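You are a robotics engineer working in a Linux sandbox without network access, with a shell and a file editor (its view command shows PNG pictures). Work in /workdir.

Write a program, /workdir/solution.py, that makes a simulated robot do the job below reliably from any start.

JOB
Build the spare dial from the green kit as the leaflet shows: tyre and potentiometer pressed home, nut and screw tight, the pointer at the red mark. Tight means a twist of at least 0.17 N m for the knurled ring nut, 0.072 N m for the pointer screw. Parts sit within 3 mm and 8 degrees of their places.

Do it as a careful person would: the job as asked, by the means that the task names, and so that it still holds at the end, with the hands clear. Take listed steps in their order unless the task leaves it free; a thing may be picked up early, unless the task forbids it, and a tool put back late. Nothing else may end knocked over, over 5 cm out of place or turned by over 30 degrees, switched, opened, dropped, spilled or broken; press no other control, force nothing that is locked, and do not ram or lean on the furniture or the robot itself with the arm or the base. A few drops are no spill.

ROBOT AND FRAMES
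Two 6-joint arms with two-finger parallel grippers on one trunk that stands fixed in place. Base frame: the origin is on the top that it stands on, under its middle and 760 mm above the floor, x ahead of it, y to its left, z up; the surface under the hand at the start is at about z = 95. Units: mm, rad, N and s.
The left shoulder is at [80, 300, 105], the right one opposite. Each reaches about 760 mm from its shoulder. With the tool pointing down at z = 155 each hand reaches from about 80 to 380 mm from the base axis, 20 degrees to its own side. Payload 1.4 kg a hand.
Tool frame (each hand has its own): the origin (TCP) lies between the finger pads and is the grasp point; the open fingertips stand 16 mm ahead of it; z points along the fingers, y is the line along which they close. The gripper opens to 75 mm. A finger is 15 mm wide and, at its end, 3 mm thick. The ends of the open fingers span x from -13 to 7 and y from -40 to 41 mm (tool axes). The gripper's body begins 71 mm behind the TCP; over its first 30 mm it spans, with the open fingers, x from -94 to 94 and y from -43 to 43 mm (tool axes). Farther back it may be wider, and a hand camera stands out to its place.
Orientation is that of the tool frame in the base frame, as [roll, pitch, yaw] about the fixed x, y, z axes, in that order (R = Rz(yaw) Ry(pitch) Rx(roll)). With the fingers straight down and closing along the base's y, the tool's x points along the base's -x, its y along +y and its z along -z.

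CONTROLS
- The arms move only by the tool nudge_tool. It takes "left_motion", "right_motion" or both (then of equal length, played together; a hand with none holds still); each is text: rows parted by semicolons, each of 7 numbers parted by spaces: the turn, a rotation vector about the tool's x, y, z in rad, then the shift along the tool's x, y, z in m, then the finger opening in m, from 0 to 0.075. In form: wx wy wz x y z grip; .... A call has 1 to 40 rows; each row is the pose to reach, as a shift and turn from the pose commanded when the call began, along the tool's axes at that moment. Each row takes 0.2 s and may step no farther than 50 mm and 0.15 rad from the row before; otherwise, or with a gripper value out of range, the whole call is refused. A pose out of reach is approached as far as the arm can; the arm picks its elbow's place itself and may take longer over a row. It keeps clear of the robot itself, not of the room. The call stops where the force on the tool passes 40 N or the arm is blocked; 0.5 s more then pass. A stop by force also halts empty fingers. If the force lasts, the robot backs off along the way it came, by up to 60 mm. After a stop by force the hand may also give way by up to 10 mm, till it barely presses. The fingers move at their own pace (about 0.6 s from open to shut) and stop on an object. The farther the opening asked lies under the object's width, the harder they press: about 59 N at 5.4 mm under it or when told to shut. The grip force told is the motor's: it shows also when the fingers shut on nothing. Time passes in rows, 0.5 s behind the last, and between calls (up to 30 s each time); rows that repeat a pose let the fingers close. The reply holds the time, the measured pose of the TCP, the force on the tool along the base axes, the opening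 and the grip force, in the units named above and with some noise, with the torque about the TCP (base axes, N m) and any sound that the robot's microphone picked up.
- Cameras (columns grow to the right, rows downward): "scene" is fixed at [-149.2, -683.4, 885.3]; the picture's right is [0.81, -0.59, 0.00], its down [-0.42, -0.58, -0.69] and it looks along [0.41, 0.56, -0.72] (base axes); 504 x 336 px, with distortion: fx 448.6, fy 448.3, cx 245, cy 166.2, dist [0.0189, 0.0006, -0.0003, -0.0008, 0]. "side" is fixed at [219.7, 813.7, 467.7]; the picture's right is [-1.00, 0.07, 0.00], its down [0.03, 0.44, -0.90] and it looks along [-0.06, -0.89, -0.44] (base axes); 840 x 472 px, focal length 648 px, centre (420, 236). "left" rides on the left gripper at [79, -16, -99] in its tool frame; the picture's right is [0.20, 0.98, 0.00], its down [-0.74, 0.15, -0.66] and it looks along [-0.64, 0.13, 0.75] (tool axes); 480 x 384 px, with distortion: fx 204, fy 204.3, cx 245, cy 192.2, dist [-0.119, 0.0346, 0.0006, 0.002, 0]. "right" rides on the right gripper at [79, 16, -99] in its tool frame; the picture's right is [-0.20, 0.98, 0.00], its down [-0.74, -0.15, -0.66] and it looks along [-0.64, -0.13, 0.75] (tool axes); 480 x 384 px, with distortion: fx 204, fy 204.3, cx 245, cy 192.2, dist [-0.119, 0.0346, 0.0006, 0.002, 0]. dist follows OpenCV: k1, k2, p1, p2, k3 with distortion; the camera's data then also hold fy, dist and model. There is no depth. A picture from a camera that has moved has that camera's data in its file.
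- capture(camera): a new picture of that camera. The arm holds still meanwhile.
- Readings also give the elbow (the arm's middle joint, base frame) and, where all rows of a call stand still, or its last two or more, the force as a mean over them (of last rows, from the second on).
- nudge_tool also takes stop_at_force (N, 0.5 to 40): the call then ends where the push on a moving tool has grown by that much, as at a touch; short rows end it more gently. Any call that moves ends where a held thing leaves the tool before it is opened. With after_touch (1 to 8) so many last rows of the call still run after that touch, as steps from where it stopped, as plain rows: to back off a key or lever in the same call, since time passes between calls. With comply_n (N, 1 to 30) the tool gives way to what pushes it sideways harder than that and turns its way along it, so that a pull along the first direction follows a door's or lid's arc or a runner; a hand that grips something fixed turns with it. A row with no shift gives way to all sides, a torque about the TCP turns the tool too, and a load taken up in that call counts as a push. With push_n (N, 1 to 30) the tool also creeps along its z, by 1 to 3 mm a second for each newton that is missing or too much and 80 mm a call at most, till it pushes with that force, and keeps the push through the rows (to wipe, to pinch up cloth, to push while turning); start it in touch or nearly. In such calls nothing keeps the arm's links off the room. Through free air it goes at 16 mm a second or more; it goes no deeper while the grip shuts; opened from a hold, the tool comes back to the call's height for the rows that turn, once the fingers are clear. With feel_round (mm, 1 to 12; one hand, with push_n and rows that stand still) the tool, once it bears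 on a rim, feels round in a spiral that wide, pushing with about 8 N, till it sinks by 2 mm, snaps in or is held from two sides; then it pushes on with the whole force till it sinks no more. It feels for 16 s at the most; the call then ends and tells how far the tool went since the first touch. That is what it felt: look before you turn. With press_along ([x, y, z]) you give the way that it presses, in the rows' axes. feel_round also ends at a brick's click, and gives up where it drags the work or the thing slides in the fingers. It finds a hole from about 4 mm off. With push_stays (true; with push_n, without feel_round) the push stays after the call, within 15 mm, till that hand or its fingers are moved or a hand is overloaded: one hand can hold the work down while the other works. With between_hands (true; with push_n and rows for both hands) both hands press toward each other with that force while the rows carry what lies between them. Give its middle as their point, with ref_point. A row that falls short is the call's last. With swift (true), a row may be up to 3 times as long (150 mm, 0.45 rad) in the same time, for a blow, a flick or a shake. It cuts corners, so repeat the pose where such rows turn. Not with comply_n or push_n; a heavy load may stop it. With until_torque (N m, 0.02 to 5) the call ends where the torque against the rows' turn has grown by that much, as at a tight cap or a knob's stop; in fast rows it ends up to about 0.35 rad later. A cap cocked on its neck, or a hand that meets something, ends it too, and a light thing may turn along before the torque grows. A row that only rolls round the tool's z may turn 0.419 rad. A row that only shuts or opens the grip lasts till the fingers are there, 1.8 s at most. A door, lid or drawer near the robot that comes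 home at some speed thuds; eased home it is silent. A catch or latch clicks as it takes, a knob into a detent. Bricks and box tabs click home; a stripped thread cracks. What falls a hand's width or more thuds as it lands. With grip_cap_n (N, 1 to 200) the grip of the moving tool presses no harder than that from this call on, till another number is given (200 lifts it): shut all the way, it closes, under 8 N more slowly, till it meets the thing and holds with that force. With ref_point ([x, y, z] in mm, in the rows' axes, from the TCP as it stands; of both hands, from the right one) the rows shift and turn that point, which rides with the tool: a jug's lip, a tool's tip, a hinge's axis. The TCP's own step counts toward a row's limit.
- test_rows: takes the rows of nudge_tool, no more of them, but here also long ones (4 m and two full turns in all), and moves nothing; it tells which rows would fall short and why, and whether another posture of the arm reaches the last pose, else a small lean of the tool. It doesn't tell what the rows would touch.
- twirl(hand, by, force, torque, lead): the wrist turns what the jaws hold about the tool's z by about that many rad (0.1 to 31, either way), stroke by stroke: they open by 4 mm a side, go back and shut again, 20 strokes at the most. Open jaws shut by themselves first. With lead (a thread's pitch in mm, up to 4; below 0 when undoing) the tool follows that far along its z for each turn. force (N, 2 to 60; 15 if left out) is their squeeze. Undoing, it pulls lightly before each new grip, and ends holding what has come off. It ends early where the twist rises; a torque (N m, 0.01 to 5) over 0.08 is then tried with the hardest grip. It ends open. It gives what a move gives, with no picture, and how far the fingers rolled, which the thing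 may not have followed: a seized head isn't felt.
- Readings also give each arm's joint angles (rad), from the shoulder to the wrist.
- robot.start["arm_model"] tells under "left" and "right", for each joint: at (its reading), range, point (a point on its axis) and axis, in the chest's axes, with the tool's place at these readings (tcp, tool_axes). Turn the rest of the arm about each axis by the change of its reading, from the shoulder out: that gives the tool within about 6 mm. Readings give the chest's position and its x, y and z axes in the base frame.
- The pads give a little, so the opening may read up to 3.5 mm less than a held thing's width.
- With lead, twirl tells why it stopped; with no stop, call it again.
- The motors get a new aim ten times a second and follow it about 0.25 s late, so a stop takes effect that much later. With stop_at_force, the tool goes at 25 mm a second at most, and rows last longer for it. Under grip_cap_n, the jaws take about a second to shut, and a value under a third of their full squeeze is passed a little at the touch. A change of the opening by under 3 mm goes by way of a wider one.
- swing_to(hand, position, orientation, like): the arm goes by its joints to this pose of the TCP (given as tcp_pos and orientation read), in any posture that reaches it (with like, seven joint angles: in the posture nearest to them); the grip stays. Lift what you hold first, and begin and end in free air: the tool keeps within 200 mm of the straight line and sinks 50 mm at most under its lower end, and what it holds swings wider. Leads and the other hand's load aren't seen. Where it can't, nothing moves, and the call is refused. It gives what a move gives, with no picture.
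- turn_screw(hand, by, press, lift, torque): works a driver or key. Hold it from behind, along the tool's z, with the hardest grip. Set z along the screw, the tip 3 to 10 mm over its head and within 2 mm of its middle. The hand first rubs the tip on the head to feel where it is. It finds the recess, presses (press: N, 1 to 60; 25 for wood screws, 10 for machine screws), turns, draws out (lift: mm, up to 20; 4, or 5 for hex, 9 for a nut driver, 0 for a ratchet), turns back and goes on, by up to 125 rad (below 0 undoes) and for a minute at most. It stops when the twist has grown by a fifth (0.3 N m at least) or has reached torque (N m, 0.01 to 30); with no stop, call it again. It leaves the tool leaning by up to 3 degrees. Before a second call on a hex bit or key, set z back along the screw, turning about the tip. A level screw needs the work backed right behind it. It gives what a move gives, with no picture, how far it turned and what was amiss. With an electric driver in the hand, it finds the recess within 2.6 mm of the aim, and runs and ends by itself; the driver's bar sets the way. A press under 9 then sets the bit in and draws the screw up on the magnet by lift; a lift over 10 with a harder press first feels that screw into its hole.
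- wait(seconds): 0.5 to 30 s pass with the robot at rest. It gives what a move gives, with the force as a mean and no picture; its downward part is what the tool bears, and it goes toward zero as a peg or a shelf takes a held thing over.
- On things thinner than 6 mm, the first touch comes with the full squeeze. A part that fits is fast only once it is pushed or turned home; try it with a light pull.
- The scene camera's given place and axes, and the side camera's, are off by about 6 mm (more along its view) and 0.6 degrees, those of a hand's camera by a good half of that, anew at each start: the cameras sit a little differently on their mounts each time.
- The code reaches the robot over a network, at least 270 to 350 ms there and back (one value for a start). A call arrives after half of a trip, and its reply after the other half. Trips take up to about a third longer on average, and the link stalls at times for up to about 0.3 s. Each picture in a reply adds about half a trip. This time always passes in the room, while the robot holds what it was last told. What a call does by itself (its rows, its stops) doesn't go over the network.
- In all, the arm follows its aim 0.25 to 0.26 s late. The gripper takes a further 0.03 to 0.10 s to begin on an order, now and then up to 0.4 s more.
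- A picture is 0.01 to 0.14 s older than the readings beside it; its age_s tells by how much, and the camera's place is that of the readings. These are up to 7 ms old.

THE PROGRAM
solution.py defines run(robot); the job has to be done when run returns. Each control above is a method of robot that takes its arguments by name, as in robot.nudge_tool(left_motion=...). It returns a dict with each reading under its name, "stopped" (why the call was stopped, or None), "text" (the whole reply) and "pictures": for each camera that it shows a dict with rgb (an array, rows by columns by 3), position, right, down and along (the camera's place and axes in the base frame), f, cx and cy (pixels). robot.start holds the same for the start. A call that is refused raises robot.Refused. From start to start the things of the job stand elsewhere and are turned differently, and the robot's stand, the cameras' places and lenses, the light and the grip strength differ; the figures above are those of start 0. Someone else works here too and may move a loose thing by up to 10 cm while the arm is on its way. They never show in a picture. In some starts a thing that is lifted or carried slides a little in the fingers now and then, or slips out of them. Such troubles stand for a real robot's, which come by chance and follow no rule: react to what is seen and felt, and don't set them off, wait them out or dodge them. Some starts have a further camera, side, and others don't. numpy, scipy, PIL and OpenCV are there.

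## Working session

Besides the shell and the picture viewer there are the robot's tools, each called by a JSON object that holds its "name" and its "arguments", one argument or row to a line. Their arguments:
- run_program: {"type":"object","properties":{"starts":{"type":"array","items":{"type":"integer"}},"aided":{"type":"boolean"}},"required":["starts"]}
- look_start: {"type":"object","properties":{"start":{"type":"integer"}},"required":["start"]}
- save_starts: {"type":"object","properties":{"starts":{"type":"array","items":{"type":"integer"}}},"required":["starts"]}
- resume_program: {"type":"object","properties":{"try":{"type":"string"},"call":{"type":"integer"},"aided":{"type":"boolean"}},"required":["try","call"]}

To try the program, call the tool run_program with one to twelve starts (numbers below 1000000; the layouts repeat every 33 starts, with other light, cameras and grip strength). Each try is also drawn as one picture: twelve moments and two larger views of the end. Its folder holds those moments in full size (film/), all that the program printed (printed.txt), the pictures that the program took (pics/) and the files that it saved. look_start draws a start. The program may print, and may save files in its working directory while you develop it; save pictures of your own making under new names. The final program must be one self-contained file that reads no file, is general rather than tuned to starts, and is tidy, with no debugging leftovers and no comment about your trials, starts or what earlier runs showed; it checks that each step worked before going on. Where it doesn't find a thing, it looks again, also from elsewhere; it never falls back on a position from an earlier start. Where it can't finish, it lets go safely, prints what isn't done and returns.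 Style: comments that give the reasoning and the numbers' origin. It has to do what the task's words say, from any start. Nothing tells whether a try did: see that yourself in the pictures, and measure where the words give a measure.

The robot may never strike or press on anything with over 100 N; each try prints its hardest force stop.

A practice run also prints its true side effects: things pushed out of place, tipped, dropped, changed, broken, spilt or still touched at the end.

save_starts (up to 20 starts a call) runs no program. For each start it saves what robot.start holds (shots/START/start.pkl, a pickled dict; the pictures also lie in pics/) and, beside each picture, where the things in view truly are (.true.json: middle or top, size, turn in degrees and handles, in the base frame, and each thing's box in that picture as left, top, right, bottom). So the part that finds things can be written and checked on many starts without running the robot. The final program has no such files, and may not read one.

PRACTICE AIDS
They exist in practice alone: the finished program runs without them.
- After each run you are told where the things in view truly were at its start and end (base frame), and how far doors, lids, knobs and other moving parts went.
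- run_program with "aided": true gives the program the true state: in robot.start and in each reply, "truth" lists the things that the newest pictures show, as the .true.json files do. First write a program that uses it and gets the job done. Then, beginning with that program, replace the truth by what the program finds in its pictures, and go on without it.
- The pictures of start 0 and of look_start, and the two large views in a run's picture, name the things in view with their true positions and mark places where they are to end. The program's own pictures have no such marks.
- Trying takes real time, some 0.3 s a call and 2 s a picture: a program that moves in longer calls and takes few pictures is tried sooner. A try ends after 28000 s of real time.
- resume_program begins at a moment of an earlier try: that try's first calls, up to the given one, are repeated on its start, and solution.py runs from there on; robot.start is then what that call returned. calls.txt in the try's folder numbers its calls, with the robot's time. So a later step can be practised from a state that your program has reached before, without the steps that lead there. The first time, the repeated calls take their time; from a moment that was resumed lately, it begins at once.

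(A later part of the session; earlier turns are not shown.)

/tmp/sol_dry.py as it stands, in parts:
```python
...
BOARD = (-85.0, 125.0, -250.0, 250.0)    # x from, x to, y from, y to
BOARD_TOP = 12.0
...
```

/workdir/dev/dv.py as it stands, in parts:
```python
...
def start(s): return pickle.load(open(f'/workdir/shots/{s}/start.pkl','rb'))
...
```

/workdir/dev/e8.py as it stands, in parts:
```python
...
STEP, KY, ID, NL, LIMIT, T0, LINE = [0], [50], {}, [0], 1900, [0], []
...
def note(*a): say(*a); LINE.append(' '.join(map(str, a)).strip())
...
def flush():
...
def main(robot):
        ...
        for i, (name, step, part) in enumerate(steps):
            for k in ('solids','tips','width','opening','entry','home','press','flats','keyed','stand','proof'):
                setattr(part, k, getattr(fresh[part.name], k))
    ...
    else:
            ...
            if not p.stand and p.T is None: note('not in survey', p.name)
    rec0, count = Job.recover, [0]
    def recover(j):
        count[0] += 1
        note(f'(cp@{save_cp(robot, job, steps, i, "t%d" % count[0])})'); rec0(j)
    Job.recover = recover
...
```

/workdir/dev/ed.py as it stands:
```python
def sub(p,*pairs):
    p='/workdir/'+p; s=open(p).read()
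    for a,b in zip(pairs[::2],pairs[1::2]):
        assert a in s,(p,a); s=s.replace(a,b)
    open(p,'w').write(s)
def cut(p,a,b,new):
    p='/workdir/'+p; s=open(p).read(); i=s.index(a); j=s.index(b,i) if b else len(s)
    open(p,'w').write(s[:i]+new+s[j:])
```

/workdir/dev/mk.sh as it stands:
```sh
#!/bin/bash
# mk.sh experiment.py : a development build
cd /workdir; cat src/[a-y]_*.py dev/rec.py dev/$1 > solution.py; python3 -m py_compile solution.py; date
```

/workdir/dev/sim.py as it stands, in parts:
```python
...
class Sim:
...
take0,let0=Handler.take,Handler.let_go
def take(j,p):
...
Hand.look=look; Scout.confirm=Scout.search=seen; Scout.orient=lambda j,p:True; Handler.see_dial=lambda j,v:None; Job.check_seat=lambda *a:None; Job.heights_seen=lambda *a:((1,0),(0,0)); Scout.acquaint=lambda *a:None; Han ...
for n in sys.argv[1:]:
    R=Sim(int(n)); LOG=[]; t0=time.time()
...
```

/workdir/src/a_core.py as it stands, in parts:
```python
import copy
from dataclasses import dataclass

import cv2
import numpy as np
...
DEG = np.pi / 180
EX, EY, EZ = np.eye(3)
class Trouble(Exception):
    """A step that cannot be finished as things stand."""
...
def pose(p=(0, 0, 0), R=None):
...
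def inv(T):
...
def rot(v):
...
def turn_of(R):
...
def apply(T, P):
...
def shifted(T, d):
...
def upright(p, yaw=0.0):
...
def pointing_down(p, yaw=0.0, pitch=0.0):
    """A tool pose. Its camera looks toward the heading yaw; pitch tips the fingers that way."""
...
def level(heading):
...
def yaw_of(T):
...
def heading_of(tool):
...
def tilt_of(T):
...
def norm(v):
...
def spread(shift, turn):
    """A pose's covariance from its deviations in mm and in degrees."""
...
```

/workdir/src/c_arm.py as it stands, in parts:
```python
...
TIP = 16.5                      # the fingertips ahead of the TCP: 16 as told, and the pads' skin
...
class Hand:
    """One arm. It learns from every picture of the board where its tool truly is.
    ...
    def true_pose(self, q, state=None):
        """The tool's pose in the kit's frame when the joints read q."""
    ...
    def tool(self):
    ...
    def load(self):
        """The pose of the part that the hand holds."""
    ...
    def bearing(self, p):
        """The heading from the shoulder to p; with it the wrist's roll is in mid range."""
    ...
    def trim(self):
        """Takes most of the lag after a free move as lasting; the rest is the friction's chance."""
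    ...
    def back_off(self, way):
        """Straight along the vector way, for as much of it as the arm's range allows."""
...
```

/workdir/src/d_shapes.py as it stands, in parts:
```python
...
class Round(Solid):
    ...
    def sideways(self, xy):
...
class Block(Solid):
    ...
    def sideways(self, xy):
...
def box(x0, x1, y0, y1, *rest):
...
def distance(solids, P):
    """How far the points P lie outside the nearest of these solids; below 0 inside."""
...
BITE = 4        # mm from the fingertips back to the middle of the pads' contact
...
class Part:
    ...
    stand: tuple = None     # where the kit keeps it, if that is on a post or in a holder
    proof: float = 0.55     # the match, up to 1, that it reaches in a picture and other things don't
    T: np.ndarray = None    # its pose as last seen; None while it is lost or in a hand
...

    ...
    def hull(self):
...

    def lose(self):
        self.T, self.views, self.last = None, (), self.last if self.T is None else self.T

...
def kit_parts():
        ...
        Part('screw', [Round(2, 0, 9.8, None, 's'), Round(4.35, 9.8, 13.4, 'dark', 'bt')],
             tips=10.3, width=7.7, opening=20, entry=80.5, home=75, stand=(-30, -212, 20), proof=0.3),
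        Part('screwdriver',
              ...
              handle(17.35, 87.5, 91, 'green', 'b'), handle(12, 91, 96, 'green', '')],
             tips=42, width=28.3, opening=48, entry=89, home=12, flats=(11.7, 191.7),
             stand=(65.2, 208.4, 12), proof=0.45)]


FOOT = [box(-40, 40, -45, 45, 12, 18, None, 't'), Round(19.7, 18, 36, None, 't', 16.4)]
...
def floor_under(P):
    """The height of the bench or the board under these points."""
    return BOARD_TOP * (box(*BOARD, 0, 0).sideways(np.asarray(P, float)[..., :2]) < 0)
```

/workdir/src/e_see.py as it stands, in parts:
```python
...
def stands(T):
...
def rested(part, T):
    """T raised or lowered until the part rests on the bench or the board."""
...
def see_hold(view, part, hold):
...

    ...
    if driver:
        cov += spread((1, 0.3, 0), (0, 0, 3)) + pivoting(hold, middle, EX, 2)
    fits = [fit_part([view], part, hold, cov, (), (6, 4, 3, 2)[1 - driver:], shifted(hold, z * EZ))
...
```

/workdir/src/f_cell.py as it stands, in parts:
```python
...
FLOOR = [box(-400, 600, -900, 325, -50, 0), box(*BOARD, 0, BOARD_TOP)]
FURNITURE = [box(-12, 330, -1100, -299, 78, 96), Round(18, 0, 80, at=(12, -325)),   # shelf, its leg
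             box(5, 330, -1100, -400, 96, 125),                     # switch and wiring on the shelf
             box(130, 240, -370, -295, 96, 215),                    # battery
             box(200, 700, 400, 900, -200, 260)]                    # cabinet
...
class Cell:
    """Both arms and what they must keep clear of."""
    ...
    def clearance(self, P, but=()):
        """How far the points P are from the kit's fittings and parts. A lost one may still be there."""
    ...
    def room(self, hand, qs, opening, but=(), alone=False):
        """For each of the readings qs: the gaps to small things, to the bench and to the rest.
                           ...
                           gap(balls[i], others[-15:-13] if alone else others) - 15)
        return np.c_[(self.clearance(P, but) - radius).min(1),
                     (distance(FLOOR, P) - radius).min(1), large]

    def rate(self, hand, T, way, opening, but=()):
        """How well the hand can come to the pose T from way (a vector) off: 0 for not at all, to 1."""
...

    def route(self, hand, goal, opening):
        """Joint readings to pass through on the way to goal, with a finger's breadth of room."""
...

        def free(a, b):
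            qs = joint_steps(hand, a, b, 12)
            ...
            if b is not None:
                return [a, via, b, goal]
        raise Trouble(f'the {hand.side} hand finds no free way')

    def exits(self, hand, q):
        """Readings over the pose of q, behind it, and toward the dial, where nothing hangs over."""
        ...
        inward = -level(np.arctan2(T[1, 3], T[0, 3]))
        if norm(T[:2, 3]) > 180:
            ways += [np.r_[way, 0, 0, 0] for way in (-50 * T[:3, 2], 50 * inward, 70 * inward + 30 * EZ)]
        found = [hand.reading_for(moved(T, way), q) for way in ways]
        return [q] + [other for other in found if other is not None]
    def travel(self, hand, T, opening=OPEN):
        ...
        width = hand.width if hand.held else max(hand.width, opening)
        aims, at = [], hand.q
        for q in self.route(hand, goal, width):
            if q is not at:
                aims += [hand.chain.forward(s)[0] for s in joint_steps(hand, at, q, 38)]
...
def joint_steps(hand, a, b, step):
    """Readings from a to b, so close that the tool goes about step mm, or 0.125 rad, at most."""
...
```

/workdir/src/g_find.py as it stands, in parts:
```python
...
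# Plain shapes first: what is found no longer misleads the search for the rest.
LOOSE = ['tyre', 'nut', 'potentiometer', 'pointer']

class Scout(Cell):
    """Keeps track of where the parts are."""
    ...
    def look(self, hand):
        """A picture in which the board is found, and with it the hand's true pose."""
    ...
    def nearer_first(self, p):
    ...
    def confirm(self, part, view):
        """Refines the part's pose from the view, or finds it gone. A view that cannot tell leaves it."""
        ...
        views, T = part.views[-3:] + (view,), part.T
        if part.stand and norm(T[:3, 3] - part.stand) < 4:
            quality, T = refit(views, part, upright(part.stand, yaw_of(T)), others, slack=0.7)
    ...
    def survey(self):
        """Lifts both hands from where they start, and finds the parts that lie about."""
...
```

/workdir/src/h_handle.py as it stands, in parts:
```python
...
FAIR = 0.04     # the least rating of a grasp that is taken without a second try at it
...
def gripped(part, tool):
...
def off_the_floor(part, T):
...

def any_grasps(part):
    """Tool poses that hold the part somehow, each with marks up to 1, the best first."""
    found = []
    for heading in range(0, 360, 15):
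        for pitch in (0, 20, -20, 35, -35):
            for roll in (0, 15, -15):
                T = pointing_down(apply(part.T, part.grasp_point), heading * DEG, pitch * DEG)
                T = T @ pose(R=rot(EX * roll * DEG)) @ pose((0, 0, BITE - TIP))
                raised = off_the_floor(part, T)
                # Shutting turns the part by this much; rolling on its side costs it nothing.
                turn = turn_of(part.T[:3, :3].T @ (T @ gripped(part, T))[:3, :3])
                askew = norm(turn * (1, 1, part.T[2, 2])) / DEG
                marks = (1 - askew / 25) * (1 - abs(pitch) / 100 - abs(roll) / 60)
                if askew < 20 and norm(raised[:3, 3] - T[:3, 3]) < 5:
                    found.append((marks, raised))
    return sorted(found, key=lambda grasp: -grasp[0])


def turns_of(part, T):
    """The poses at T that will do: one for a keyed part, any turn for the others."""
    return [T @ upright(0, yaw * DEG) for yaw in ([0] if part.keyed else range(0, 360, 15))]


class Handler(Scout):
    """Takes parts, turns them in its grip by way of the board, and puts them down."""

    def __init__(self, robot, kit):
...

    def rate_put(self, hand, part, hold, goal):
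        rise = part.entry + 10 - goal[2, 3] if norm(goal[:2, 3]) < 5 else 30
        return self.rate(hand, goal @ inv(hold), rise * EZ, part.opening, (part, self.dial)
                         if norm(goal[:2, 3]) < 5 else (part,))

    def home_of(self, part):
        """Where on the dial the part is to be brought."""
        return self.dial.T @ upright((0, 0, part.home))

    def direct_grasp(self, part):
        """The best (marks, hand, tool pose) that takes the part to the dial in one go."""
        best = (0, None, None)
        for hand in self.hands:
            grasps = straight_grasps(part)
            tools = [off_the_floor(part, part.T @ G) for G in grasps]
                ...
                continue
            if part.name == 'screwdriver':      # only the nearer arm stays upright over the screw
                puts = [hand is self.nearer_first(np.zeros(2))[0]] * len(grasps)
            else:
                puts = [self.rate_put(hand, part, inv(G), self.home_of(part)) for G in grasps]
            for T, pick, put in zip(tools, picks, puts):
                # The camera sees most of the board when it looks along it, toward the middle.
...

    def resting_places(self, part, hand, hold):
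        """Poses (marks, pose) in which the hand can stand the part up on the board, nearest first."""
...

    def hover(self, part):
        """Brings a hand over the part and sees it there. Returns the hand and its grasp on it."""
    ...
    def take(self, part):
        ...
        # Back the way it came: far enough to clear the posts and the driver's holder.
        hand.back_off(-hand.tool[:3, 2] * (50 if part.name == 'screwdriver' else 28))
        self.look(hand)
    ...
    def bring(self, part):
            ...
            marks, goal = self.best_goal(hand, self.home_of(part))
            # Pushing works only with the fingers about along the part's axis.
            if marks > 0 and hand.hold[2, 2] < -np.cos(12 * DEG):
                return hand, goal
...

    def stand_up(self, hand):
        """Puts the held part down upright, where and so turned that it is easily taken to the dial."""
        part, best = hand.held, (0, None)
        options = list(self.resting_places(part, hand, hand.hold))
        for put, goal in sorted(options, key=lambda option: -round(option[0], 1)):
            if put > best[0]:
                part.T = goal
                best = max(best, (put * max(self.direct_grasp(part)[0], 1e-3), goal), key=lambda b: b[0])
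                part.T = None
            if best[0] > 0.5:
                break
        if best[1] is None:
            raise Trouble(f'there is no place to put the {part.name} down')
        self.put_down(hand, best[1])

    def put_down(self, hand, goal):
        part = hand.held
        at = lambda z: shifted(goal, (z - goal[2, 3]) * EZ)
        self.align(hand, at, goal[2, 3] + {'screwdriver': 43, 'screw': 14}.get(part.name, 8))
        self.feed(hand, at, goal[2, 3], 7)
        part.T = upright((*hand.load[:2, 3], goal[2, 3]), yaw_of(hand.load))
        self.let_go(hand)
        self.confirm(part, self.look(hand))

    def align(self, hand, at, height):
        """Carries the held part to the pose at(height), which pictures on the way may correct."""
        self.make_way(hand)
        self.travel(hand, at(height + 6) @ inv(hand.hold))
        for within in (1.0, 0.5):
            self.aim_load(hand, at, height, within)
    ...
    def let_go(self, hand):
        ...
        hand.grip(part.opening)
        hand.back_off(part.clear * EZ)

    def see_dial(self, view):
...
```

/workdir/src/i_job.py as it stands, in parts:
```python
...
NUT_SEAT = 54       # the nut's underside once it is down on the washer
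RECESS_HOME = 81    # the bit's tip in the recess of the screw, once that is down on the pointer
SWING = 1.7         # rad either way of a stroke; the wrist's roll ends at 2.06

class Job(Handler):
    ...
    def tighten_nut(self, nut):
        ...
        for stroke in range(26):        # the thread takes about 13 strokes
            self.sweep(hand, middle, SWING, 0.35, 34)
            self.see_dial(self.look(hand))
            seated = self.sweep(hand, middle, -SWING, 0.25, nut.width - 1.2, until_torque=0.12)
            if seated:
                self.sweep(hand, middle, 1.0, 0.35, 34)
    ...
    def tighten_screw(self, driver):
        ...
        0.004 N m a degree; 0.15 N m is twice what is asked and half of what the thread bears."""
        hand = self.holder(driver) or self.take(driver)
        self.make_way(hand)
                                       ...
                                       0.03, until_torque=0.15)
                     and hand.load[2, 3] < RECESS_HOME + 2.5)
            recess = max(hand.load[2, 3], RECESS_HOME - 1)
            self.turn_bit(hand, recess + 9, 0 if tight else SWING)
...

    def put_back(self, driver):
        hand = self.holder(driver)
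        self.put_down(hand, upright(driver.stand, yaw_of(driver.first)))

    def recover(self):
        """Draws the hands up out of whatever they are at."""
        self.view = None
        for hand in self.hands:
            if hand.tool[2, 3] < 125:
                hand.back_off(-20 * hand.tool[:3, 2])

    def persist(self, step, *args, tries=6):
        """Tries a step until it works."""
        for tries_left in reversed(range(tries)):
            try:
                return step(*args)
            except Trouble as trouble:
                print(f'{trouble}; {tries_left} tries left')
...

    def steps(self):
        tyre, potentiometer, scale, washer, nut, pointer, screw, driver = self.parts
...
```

```bash
cd /workdir; cat > /tmp/p.py <<'EOF'
exec(open('/workdir/dev/ed.py').read())
cut('src/h_handle.py', "def any_grasps(part):", "def turns_of(", '''def any_grasps(part):
    """Tool poses that hold the part somehow, each with marks up to 1, the best first.

    Leaning by more than 36 degrees, the gripper's body or its camera would meet the bench."""
    lying = 45 * DEG < tilt_of(part.T) < 135 * DEG
    point = apply(part.T, (0, 0, part.waist) if lying and part.waist else part.grasp_point)
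    bite = np.clip(part.width / 3, BITE, 9) if lying else BITE
    sides = level(np.array(part.flats or range(0, 180, 5)) * DEG) @ part.T[:3, :3].T
    x, y, _ = sides[np.abs(sides[:, 2]).argmin()]       # the pads meet this side squarely
    found = []
    for heading, pitch, roll, aside in product(np.arctan2(y, x) + np.arange(0, 360, 15) * DEG,
                                               (0, 12, -12, 24, -24, 36, -36), (0, 15, -15),
                                               (-4, 0, 4) if part.name == 'screw' else (0,)):
        T = pointing_down(point, heading, pitch * DEG) @ pose(R=rot(EX * roll * DEG))
        T = T @ pose((aside, 0, bite - TIP))
        raised = off_the_floor(part, T)
        # Shutting turns the part by this much; rolling on its side costs it nothing.
        turn = turn_of(part.T[:3, :3].T @ (T @ gripped(part, T))[:3, :3])
        askew = norm(turn * (1, 1, part.T[2, 2])) / DEG
        left = bite - norm(raised[:3, 3] - T[:3, 3])
        if askew < 20 and left > (1.5 if lying else -1):
            found.append(((1 - askew / 25) * (1 - abs(pitch) / 120 - abs(roll) / 50), raised))
    return sorted(found, key=lambda grasp: -grasp[0])


''')
cut('src/h_handle.py', "    def resting_places(", "    def hover(", '''    def free_spots(self, part, hand):
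        """Places on the board with room for the part and the fingers, the handiest first."""
        spots = np.array([(x, y, BOARD_TOP) for x in range(-45, 86, 20) for y in range(-210, 211, 20)])
        radius = max(norm(part.hull[:, :2]).max(), 0.35 * part.hull[:, 2].max())
        spots = spots[self.clearance(spots + 8 * EZ, [part]) > radius + 16]
        spots = spots[box(*BOARD, 0, 0).sideways(spots[:, :2]) < -radius - 3]
        # The arm is most at ease some 300 mm from its shoulder, and the way should be short.
        effort = np.abs(norm((spots - hand.shoulder)[:, :2]) - 300) + 0.3 * norm(spots)
        return spots[np.argsort(effort)][::3][:6]

    def upright_places(self, part, hand, hold):
        """Poses (marks, pose) in which the hand can let the part go so that it ends upright.

        Screw and driver stand only where the kit keeps them. The others are squat, and tip onto
        their base from up to 25 degrees, which spares the hand as much of its lean."""
        if part.name in ('screw', 'screwdriver'):
            goals = [(1, upright(part.stand, yaw * DEG)) for yaw in range(0, 360, 15)]
        else:
            lean = np.arccos(-hold[2, 2]) / DEG
            tilt = 0 if lean < 30 else min(lean - 30, 25)
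            goals = [(1 - tilt / 50, rested(part, upright(spot, yaw * DEG) @ tipped(hold, tilt)))
                     for spot in self.free_spots(part, hand) for yaw in range(0, 360, 15)]
        for worth, goal in goals:
            marks = worth * self.rate_put(hand, part, hold, goal)
            if marks > 0:
                yield marks, goal

    def lying_places(self, part, hand, hold):
        """Likewise for a part that cannot be stood up at once: it is laid on its side with its base
        away from the shoulder, since that way the hand can lean the most when it takes it again."""
        tilt = max(85, np.arccos(-hold[2, 2]) / DEG - 30)
        for spot, yaw in product(self.free_spots(part, hand), range(0, 360, 15)):
            R = rot(EZ * yaw * DEG) @ tipped(hold, tilt)[:3, :3]
            goal = rested(part, pose(spot - R @ part.hull.mean(0), R))
            outward = -R[:, 2] @ level(hand.bearing(spot))
            if outward > 0.3 and self.clearance(apply(goal, part.hull), [part]).min() > 10:
                marks = outward * self.rate_put(hand, part, hold, goal)
                if marks > 0:
                    yield marks, goal

    def plan(self, part):
        """The hand and the tool pose with which to take the part."""
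        best = self.direct_grasp(part) if stands(part.T) else (0, None, None)
        if best[0] >= FAIR:
            return best[1:]
        options = [(marks * self.rate_pick(hand, part, T), hand, T)
                   for marks, T in any_grasps(part) for hand in self.hands]
        options = sorted((o for o in options if o[0] > 0), key=lambda option: -option[0])[:60]
        for places in (self.upright_places, self.lying_places):
            for pick, hand, T in options:
                if pick > 4 * best[0]:      # what goes by way of the board is worth half as much
                    put = good_enough(places(part, hand, gripped(part, T)))[0]
                    best = max(best, (pick * put / 2, hand, T), key=lambda option: option[0])
            if best[0] > 0:
                return best[1:]
        raise Trouble(f'no hand can take the {part.name} where it lies')

''')
cut('src/h_handle.py', "    def stand_up(self, hand):", "    def align(", '''    def stand_up(self, hand):
        """Puts the held part down upright, where and so turned that it is easily taken to the dial."""
        part = hand.held

        def onward(put, goal):
            part.T = upright((*goal[:2, 3], part.stand[2] if goal[2, 3] > 19 and part.stand else BOARD_TOP),
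                             yaw_of(goal))
            marks, part.T = self.direct_grasp(part)[0], None
            return put * max(marks, 1e-3), goal

        places = sorted(self.upright_places(part, hand, hand.hold), key=lambda place: -round(place[0], 1))
        goal = good_enough(onward(*place) for place in places[:40])[1]
        goal = good_enough(self.lying_places(part, hand, hand.hold))[1] if goal is None else goal
        if goal is None:
            raise Trouble(f'there is no place to put the {part.name} down')
        self.put_down(hand, goal)

    def put_down(self, hand, goal):
        part = hand.held
        at = lambda z: shifted(goal, (z - goal[2, 3]) * EZ)
        self.align(hand, at, goal[2, 3] + (part.sunk if part.kept_at(goal) else 0) + 6)
        self.feed(hand, at, goal[2, 3], 7)
        part.T = hand.load
        if tilt_of(goal) < 30 * DEG:
            part.T = upright(part.stand if part.kept_at(goal) else (*part.T[:2, 3], BOARD_TOP), yaw_of(part.T))
        self.let_go(hand)
        self.confirm(part, self.look(hand))

''')
sub('src/h_handle.py', "def turns_of(", '''def tipped(hold, degrees):
    """The turn of an upright part by so much that takes the hand that holds it toward upright."""
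    axis = np.cross(hold[2, :3], -EZ)
    return pose(R=rot(axis / (norm(axis) + 1e-9) * degrees * DEG))


def good_enough(options):
    """The first of these (marks, pose) with marks over a half, or else the best."""
    best = (0, None)
    for option in options:
        best = max(best, option, key=lambda option: option[0])
        if best[0] > 0.5:
            break
    return best


def turns_of(''',
"""            part.T = upright((*goal[:2, 3], part.stand[2] if goal[2, 3] > 19 and part.stand else BOARD_TOP),
                             yaw_of(goal))
""", "            part.T = settled(part, goal)\n",
"""        part.T = hand.load
        if tilt_of(goal) < 30 * DEG:
            part.T = upright(part.stand if part.kept_at(goal) else (*part.T[:2, 3], BOARD_TOP), yaw_of(part.T))
""", "        part.T = settled(part, hand.load)\n",
"def good_enough(", '''def settled(part, T):
    """The pose in which a part comes to rest that is let go at T."""
    if tilt_of(T) > 35 * DEG:
        return rested(part, T)
    return upright(part.stand if part.kept_at(T) else (*T[:2, 3], BOARD_TOP), yaw_of(T))


def good_enough(''',
"""        rise = part.entry + 10 - goal[2, 3] if norm(goal[:2, 3]) < 5 else 30
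        return self.rate(hand, goal @ inv(hold), rise * EZ, part.opening, (part, self.dial)
                         if norm(goal[:2, 3]) < 5 else (part,))
""", """        if norm(goal[:2, 3]) < 5:
            return self.rate(hand, goal @ inv(hold), (part.entry + 10 - goal[2, 3]) * EZ, part.opening,
                             (part, self.dial))
        sunk = part.sunk if part.kept_at(goal) else 0       # a few mm of that it may fall
        return self.rate(hand, shifted(goal, min(sunk, 4) * EZ) @ inv(hold), (sunk + 15) * EZ,
                         part.opening, (part,))
""",
"hand.back_off(-hand.tool[:3, 2] * (50 if part.name == 'screwdriver' else 28))", "hand.back_off(-hand.tool[:3, 2] * max(28, part.sunk + 12))",
"        hand.back_off(part.clear * EZ)\n", "        hand.back_off(part.clear * (EZ if -hand.tool[2, 2] > np.cos(15 * DEG) else -hand.tool[:3, 2]))\n")
sub('src/d_shapes.py', "    proof: float = 0.55 ", "    sunk: float = 0         # how deep it stands in that holder\n    waist: float = 0        # where along its axis it is taken when it lies, if not as it stands\n    proof: float = 0.55 ",
 "stand=(-30, -212, 20), proof=0.3),", "stand=(-30, -212, 20), sunk=10,\n             waist=11.6, proof=0.3),",
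 "stand=(65.2, 208.4, 12), proof=0.45)]", "stand=(65.2, 208.4, 12), sunk=38, waist=55, proof=0.45)]",
 "    def lose(self):", "    def kept_at(self, T):\n        return bool(self.stand) and norm(T[:2, 3] - self.stand[:2]) < 5 and tilt_of(T) < 20 * DEG\n\n    def lose(self):",
 '''    """The height of the bench or the board under these points."""
    return BOARD_TOP * (box(*BOARD, 0, 0).sideways(np.asarray(P, float)[..., :2]) < 0)''',
 '''    """The height of the bench, the board or the foot's plate under these points."""
    xy = np.asarray(P, float)[..., :2]
    return np.maximum(*(solid.z1 * (solid.sideways(xy) < 0) for solid in (box(*BOARD, 0, BOARD_TOP), FOOT[0])))''')
sub('src/a_core.py', "from dataclasses import dataclass\n", "from dataclasses import dataclass\nfrom itertools import product\n")
sub('src/g_find.py', "if part.stand and norm(T[:3, 3] - part.stand) < 4:", "if part.kept_at(T) and abs(T[2, 3] - part.stand[2]) < 4:")
sub('src/i_job.py', "hand = self.holder(driver) or self.take(driver)", "hand = self.bring(driver)[0]")
cut('src/i_job.py', "    def put_back(", "    def recover(", '''    def put_back(self, driver):
        """Stands the driver in its holder: as it stood, unless it has had to be picked off the bench."""
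        for _ in range(4):
            if driver.T is not None and driver.kept_at(driver.T):
                return
            hand = self.holder(driver)
            if hand is None:
                self.find(driver)
                if not driver.kept_at(driver.T):
                    self.stand_up(self.take(driver))
            elif holds_straight(hand):
                self.put_down(hand, upright(driver.stand, yaw_of(driver.first)))
            else:
                self.stand_up(hand)
        raise Trouble('the screwdriver does not stay in its holder')

''')
sub('src/h_handle.py', """            # Pushing works only with the fingers about along the part's axis.
            if marks > 0 and hand.hold[2, 2] < -np.cos(12 * DEG):""", """            if marks > 0 and holds_straight(hand):""",
"def turns_of(", '''def holds_straight(hand):
    """Pushing and turning work only with the fingers about along the part's axis."""
    return hand.hold[2, 2] < -np.cos(12 * DEG)


def turns_of(''')
sub('dev/e8.py', "'stand','proof')", "'stand','proof','sunk','waist')")
EOF
python3 /tmp/p.py; grep -n "best_goal" -A8 src/h_handle.py | sed -n 1,12p >/dev/null
cat > dev/sim2.py <<'EOF'
# kinematic test: a part fallen at random, then brought into a straight hold
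src=open('/workdir/dev/sim.py').read(); exec(src[:src.index('for n in sys.argv')])
def let(j,h):
    p=h.held; T=settled(p,h.load)
    if not stands(T):   # falls on its side
        b=T[:3,2]*(1,1,0); b/=norm(b); want=LIE[p.name]*DEG; R_=rot(np.cross(EZ,b)*(want-tilt_of(T))); T=rested(p,pose(T[:3,3],R_@T[:3,:3]))
    R.W[p.name]=T; LOG[-1]+=f'>{heading_of(h.tool)/DEG:.0f}/{np.arccos(-h.tool[2,2])/DEG:.0f}t{tilt_of(h.load)/DEG:.0f}@{h.load[0,3]:.0f},{h.load[1,3]:.0f}'; let0(j,h)
Handler.let_go=let
LIE={'screwdriver':85,'screw':77,'potentiometer':90,'pointer':90}
name=sys.argv[1]; ok=0
for seed in range(int(sys.argv[2]),int(sys.argv[3])):
    rng=np.random.default_rng(seed); R=Sim([0,0,23,2][seed%4]); LOG=[]; t0=time.time(); job=Job(R,upright((265,R.ky,0))); job.survey()
    part=[p for p in job.parts if p.name==name][0]
    while job.parts[0] is not part: q=job.parts.pop(0); job.dial.solids+=[s.raised(q.home) for s in q.solids]
    a=part.T[:3,3].copy()
    while 1:
        p=a*rng.random()+rng.normal(0,30,3); tilt=LIE.get(name,0) if len(sys.argv)<5 else int(sys.argv[4])
        roll={'pointer':rng.choice([0,90,270]),'potentiometer':rng.choice([45,135])}.get(name,0)
        Rm=rot(EZ*rng.random()*6.28)@rot(EX*tilt*DEG)@rot(EZ*roll*DEG); T=rested(part,pose(p-Rm@part.hull.mean(0),Rm))
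        P=apply(T,np.vstack([part.hull]+[np.linspace((0,0,0),(0,0,part.hull[:,2].max()),20)]))
        if min(job.clearance(P,[part]).min(),distance(FURNITURE,P).min())>0.5: break
    R.W[name]=T; part.T=None; part.last=T; R.part=part
    def find(j,p): p.T=R.W[p.name]; p.views=(0,)
    Scout.find=find
    try: job.persist(job.bring,part,tries=2); ok+=1; res='ok'
    except Trouble as t: res='FAILED'
    print(seed,res,apply(T,part.hull.mean(0)).round()[:2],f'base{np.arctan2(-T[1,2],-T[0,2])/DEG:.0f} cpu{time.time()-t0:.0f}',*[l[4:] for l in LOG],flush=True)
EOF
dev/mk.sh e8.py; cd dev; (timeout 560 python3 sim2.py screwdriver 0 10 > /tmp/a.txt 2>&1 &  timeout 560 python3 sim2.py potentiometer 0 10 > /tmp/b.txt 2>&1; wait); cut -c1-170 /tmp/a.txt /tmp/b.txt
```

```text
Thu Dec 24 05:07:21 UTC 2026
0 ok [ 39. 139.] base-158 cpu4 l11/19>-63/64t0@65,208 l-63
1 ok [  6. 195.] base79 cpu3 l80/12>117/74t0@65,208 l-63
2 ok [  4. 104.] base-24 cpu3 l-23/12>117/74t0@65,208 l-63
3 ok [-71.  30.] base-114 cpu3 l55/19>-18/64t0@65,208 l-18
4 ok [ 56. 246.] base-135 cpu2 l58/19>12/59t0@65,208 l12
5 ok [ 13. 160.] base-132 cpu4 l-131/12>117/74t0@65,208 l-63
6 ok [88. 36.] base-151 cpu4 l15/15>-48/74t0@65,208 l-48
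7 ok [18. 74.] base-137 cpu3 l32/19>-18/64t0@65,208 l-18
8 ok [-28. 124.] base-138 cpu4 l-137/12>117/74t0@65,208 l-63
9 ok [  6. 115.] base-28 cpu3 l-27/12>117/74t0@65,208 l-63
0 ok [-20. 193.] base58 cpu6 l-122>-90/65t25@-5,110 l0
1 ok [ 12. 150.] base-118 cpu8 l-118/12>90/53t25@-25,130 l0
2 ok [-28.  95.] base-24 cpu9 l-24>75/65t25@-45,110 l-15
3 ok [-81.  29.] base-114 cpu6 l66>30/65t25@-5,170 l-60
4 ok [-28. 308.] base-135 cpu7 l45>30/65t25@15,170 l-60
5 ok [-60. 213.] base-132 cpu6 l48>-60/65t25@15,170 l-60
6 ok [  4. 138.] base-114 cpu7 l-114/12>-135/53t25@15,170 l-45
7 ok [-26. 109.] base44 cpu6 l44/12>-45/53t25@-25,170 l-45
8 ok [ 16. 148.] base-177 cpu10 l-12/12>75/23t85@-31,101 l75>-60/65t25@15,170 l-60
9 ok [-14. 188.] base59 cpu6 l-121>-90/65t25@-5,110 l0
```

```bash
cd /workdir; cat > /tmp/p.py <<'EOF'
exec(open('/workdir/dev/ed.py').read())
cut('src/h_handle.py', "    def rate_put(", "    def home_of(", '''    def rate_put(self, hand, part, hold, goal):
        T = goal @ inv(hold)
        if norm(goal[:2, 3]) < 5:
            if part.name == 'screwdriver':      # only the nearer arm stays upright over the screw
                return float(hand is self.nearer_first(np.zeros(2))[0])
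            return self.rate(hand, T, (part.entry + 10 - goal[2, 3]) * EZ, part.opening, (part, self.dial))
        # The camera should look down on the board, and to find a hole it has to.
        sunk = part.sunk * part.kept_at(goal)
        sight = np.clip(-2 * (T @ hand.lens)[2, 2], 0.3 * (sunk == 0), 1) ** 2
        T = shifted(T, min(sunk, 4) * EZ)       # the last of the way into a holder it may fall
        return sight and sight * (0.6 - 0.4 * T[2, 2]) * self.rate(hand, T, (sunk + 15) * EZ,
                                                                   part.opening, (part,))

''')
sub('src/h_handle.py', """            if part.name == 'screwdriver':      # only the nearer arm stays upright over the screw
                puts = [hand is self.nearer_first(np.zeros(2))[0]] * len(grasps)
            else:
                puts = [self.rate_put(hand, part, inv(G), self.home_of(part)) for G in grasps]
""", """            puts = [self.rate_put(hand, part, inv(G), self.home_of(part)) for G in grasps]
""")
sub('src/f_cell.py', """        return np.c_[(self.clearance(P, but) - radius).min(1),
                     (distance(FLOOR, P) - radius).min(1), large]""",
"""        floor = distance(FLOOR, P) - radius - 8 * (radius > 10)     # only the fingers may come close
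        return np.c_[(self.clearance(P, but) - radius).min(1), floor.min(1), large]""")
sub('src/d_shapes.py', "entry=89, home=12,", "entry=89, home=81,")
sub('src/i_job.py', "RECESS_HOME = 81    # the bit's tip in the recess of the screw, once that is down on the pointer\n", "",
 "< RECESS_HOME + 2.5", "< driver.home + 2.5", "RECESS_HOME - 1", "driver.home - 1")
sub('src/e_see.py', "cov += spread((1, 0.3, 0), (0, 0, 3))", "cov += spread((1.5, 0.3, 0), (0, 0, 3))")
# the nut: keep the fingers off the scale, and look at the scale afterwards
sub('src/i_job.py', """            self.sweep(hand, middle, SWING, 0.35, 34)
            self.see_dial(self.look(hand))
""", """            self.sweep(hand, middle, SWING, 0.35, 34)
            hand.trim()                 # the arm sinks as it turns, and must not brush the scale
            self.see_dial(self.look(hand))
""")
EOF
python3 /tmp/p.py; dev/mk.sh e8.py; cd dev; (timeout 280 python3 sim2.py screwdriver 0 8 > /tmp/a.txt 2>&1 &  timeout 280 python3 sim2.py screw 0 8 > /tmp/b.txt 2>&1; wait); cut -c1-170 /tmp/a.txt /tmp/b.txt;  (timeout 280 python3 sim2.py pointer 0 8 > /tmp/a.txt 2>&1 &  timeout 280 python3 sim2.py pointer 8 12 180 > /tmp/b.txt 2>&1; wait); cut -c1-170 /tmp/a.txt /tmp/b.txt
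```

```text
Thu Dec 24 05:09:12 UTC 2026
0 ok [ 39. 139.] base-158 cpu12 l-151/39>12/30t99@13,122 l12/24>102/61t0@65,208 l-78
1 ok [  6. 195.] base79 cpu3 l80/24>102/62t0@65,208 l-78
2 ok [  4. 104.] base-24 cpu3 l-23/24>117/62t0@65,208 l-63
3 ok [-71.  30.] base-114 cpu8 l67/15>-123/2t85@108,-60 l57/24>162/61t0@65,208 l-18
4 ok [ 56. 246.] base-135 cpu6 l58/19>-168/26t85@33,122 l12/24>102/61t0@65,208 l-78
5 ok [ 13. 160.] base-132 cpu4 l-119/19>102/59t0@65,208 l-78
6 ok [88. 36.] base-151 cpu3 l-138/15>117/59t0@65,208 l-63
7 ok [18. 74.] base-137 cpu8 l44/15>-123/2t85@108,-60 l57/24>162/61t0@65,208 l-18
0 ok [ -23. -116.] base58 cpu6 r73/24>168/53t0@-30,-212 r45
1 ok [  9. -99.] base-118 cpu6 l-118/36>45/41t0@-30,-212 r45
2 ok [-24. -68.] base-8 cpu6 l-23/36>42/41t0@-30,-212 l45
3 ok [-79.  -6.] base-114 cpu10 l66/36>-75/41t0@-30,-212 l45
4 ok [   2. -136.] base64 cpu8 r64/36>-180/41t0@-30,-212 r45
5 ok [ -64. -178.] base-132 cpu6 l-132/36>45/41t0@-30,-212 r45
6 ok [  37. -191.] base-151 cpu18 r29>-60/8t85@-9,-123 r120>90/8t85@-45,-122 r90/36>135/41t0@-30,-212 l45
the left hand finds no free way; 1 tries left
7 ok [ -10. -141.] base44 cpu13 l44/24>180/53t0@-30,-212 l15
0 ok [-73.  96.] base58 cpu15 r58/24>150/41t25@35,-130 l-30
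1 ok [-31.  72.] base-118 cpu11 l-118/24>105/41t25@-5,190 l-75
2 ok [57. 77.] base128 cpu12 r113/36>165/30t24@55,-110 l-105
3 ok [-77. -12.] base-114 cpu20 l81/36>-45/30t24@-5,150 l-45
4 ok [-107.  164.] base-135 cpu9 l-126/28>105/39t25@-45,170 l15
5 ok [-127.   90.] base-132 cpu7 l-138/28>-135/41t25@-5,150 l-45
the left hand finds no free way; 1 tries left
the left hand finds no free way; 0 tries left
6 FAILED [110. -50.] base-151 cpu20 l-139/19>-0/19t85@3,103 l6/28
7 ok [   8. -186.] base44 cpu10 l44/24>135/41t25@-5,150 l-45
8 ok [-75.  -1.] base-129 cpu28 l-39/12>-60/30t138@-45,170 l-60/12>90/53t25@-5,210 l90
9 ok [-87.  56.] base59 cpu34 l-31/12>-60/30t138@-40,161 l-66/28>105/41t25@-5,190 l-75
10 ok [79. 23.] base139 cpu37 l-131/12>-15/30t138@-35,127 l-0/24>120/41t25@-25,150 l-60
no hand can take the pointer where it lies; 1 tries left
no hand can take the pointer where it lies; 0 tries left
11 FAILED [  -6. -200.] base-86 cpu2
```

```bash
cd /workdir/dev; cat > t.py <<'EOF'
import sys
sys.argv=['x','pointer','6','7']
src=open('/workdir/dev/sim2.py').read()
i=src.index('name=sys.argv[1]'); exec(src[:i])
r0=Cell.route
def route(j,h,g,op):
    try: return r0(j,h,g,op)
    except Trouble:
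        print('from',h.tool[:3,3],h.q,'to',h.true_pose(g)[:3,3],g,j.room(h,[h.q,g],op))
        for e in (h.q,g):
            for q in j.exits(h,e): print('  ',h.true_pose(q)[:3,3].round(),j.room(h,joint_steps(h,e,q,12),op).min(0), j.room(h,[q],op))
        raise SystemExit
Cell.route=route
exec(src[i:])
EOF
python3 t.py
```

```text
Traceback (most recent call last):
  File "/workdir/dev/t.py", line 14, in <module>
    exec(src[i:])
    ~~~~^^^^^^^^^
  File "<string>", line 1
    nit__(s,n):
              ^
SyntaxError: invalid syntax
```

```bash
cd /workdir/dev; sed -i 's/^src=open/src2=open/; s/src\.index/src2.index/; s/exec(src\[/exec(src2[/g' t.py; python3 t.py
```

```text
from [-23.55  91.45  60.16] [ 0.77 -0.21  2.28  0.95  2.05  0.8 ] to [-43.38 116.04  48.32] [-0.26  0.06  2.41  1.07  0.97  0.92] [[38.18 22.62 84.48]
 [13.14 12.   65.75]]
   [-24.  91.  60.] [38.18 22.62 84.48] [[38.18 22.62 84.48]]
   [-24.  91.  75.] [42.04 30.02 85.02] [[46.92 37.46 85.7 ]]
   [-24.  91. 105.] [43.97 33.7  86.  ] [[66.55 67.46 92.5 ]]
   [-24.  91. 135.] [43.26 33.12 86.5 ] [[83.6  97.46 98.33]]
   [-66. 117. 135.] [44.9  32.35 68.7 ] [[104.37  97.46  68.7 ]]
   [-32.  97. 165.] [43.61 34.45 85.44] [[106.78 129.14  95.12]]
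   [-49. 107. 195.] [43.51 34.57 84.96] [[128.77 160.52  90.49]]
   [-43. 116.  48.] [13.14 12.   65.75] [[13.14 12.   65.75]]
   [-43. 116.  75.] [ 9.07 20.77 66.26] [[ 9.11 38.68 67.36]]
   [-43. 116. 105.] [ 7.3  22.94 67.15] [[13.94 68.68 68.79]]
   [-43. 116. 135.] [ 5.   22.2  67.71] [[34.8  98.68 74.39]]
   [-52. 121. 165.] [ 7.48 23.34 64.72] [[ 68.31 123.45  64.72]]
```

```bash
cd /workdir; cat > /tmp/p.py <<'EOF'
exec(open('/workdir/dev/ed.py').read())
cut('src/f_cell.py', "    def route(self", "        def free(a, b):", '''    def route(self, hand, goal, opening, wanted):
        """Joint readings to pass through on the way to goal with the wanted room; or None."""
        ends = self.room(hand, [hand.q, goal], opening)

''')
sub('src/f_cell.py', """                return [a, via, b, goal]
        raise Trouble(f'the {hand.side} hand finds no free way')
""", """                return [a, via, b, goal]
        return None
""", """        aims, at = [], hand.q
        for q in self.route(hand, goal, width):
""", """        # A finger's breadth of room if it can be had, else what the arm needs at the least.
        way = self.route(hand, goal, width, (14, 14, 18)) or self.route(hand, goal, width, (6, 8, 10))
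        if way is None:
            raise Trouble(f'the {hand.side} hand finds no free way')
        aims, at = [], hand.q
        for q in way:
""", """        if norm(T[:2, 3]) > 180:
            ways += [np.r_[way, 0, 0, 0] for way in (-50 * T[:3, 2], 50 * inward, 70 * inward + 30 * EZ)]
""", """        if norm(T[:2, 3]) > 180 or T[2, 2] > -np.cos(15 * DEG):
            ways += [np.r_[way, 0, 0, 0] for way in (-50 * T[:3, 2], 50 * inward, 70 * inward + 30 * EZ,
                                                     50 * (EZ - out), 50 * (EZ - T[:3, 2]))]
""")
sub('src/h_handle.py', """        tilt = max(85, np.arccos(-hold[2, 2]) / DEG - 30)
        for spot, yaw in product(self.free_spots(part, hand), range(0, 360, 15)):
""", """        tilt = max(85, np.arccos(-hold[2, 2]) / DEG - 33)       # from over 125 it would fall on its top
        for spot, yaw in product(self.free_spots(part, hand), range(0, 360 * (tilt < 125), 15)):
""")
cut('src/i_job.py', "    def recover(self):", "    def steps(self):", '''    def recover(self, part):
        """Draws the hands up out of whatever they are at; a loose part is to be looked for anew."""
        self.view = None
        if part in self.parts and part.T is not None and not part.kept_at(part.T) and norm(part.T[:2, 3]) > 5:
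            part.lose()
        for hand in self.hands:
            if hand.tool[2, 3] < 125:
                hand.back_off(-20 * hand.tool[:3, 2])

    def persist(self, step, part, tries=6):
        """Tries a step until it works."""
        for tries_left in reversed(range(tries)):
            try:
                return step(part)
            except Trouble as trouble:
                print(f'{trouble}; {tries_left} tries left')
                if not tries_left:
                    raise
            try:
                self.recover(part)
            except Trouble as trouble:
                print(trouble)

''')
sub('dev/e8.py', "    def recover(j):", "    def recover(j, p):", "; rec0(j)", "; rec0(j, p)")
# drop test: each part is let fall on its way to the dial, then fetched and put down
s=open('dev/e8.py').read()
s+='''
def prepare(robot, job, steps, first):
    if T0[0] > 1: return first
    rng = np.random.default_rng(int(abs(robot.start['left_force'][0]*1000 + robot.start['right_tcp_pos'][2]*10)))
    send1, ARM = Hand.send, [0]
    def send(h, aims, openings=None, **o):
        if ARM[0] and h.held and sys._getframe(1).f_code.co_name == 'travel':
            ARM[0] = 0; k = int(rng.integers(1, max(2, len(aims) - 2))); aims = list(aims) + [aims[-1]] * 5
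            openings = [h.opening] * k + [h.width + 9] * 3 + [0] * (len(aims) - k - 3)
        return send1(h, aims, openings, **o)
    Hand.send = send
    P = {p.name: p for p in job.parts}
    for n in DROPS[int(rng.integers(len(DROPS)))]:
        p = P[n]; STEP[0] = 'drop ' + n; note(f'|{n}@{len(robot.log)}')
        def step(p):
            hand, goal = job.bring(p)
            if ARM[0]:
                job.align(hand, lambda z: job.dial.T @ upright((0,0,z), yaw_of(inv(job.dial.T) @ goal)), p.entry + 3)
            if n == 'screwdriver': job.put_back(p)
            else: job.stand_up(hand)
        ARM[0] = 1
        try: job.persist(step, p, tries=4); note('OK')
        except Trouble:
            note('FAILED')
            if any(h.held for h in job.hands): break
            job.parts.remove(p)
        flush()
    return 99
DROPS = [['screwdriver', 'potentiometer', 'tyre', 'nut', 'pointer', 'scale', 'washer', 'screw'], ['screwdriver', 'screw', 'washer', 'pointer', 'nut', 'scale', 'potentiometer', 'tyre']]
'''
s=s.replace("    rec0, count = Job.recover, [0]", "    rec0, count, i = Job.recover, [0], 0")
open('dev/e9.py','w').write(s)
EOF
python3 /tmp/p.py; dev/mk.sh e9.py; cd dev; (timeout 280 python3 sim2.py pointer 6 10 > /tmp/a.txt 2>&1 &  timeout 280 python3 sim2.py pointer 8 12 180 > /tmp/b.txt 2>&1; wait); cut -c1-170 /tmp/a.txt /tmp/b.txt
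```

```text
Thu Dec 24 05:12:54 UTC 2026
6 ok [110. -50.] base-151 cpu12 l-139/19>-0/19t85@3,103 l6/28>75/41t25@-45,110 l-15
7 ok [   8. -186.] base44 cpu10 l44/24>135/41t25@-5,150 l-45
8 ok [-75.  -1.] base-129 cpu9 l-114/36>75/30t24@-45,170 l-15
9 ok [-87.  56.] base59 cpu9 r66/28>135/41t25@35,-170 l45
8 ok [-75.  -1.] base-129 cpu27 l-39/24>-75/33t123@-44,167 l-75/12>90/53t25@-5,210 l90
9 ok [-87.  56.] base59 cpu28 l-31/24>-75/33t123@-42,160 l-75/24>105/41t25@-5,190 l-75
10 ok [79. 23.] base139 cpu25 l49/24>-75/33t123@-24,147 l-75/24>-120/41t25@-25,150 l-120
no hand can take the pointer where it lies; 1 tries left
no hand can take the pointer where it lies; 0 tries left
11 FAILED [  -6. -200.] base-86 cpu2
```

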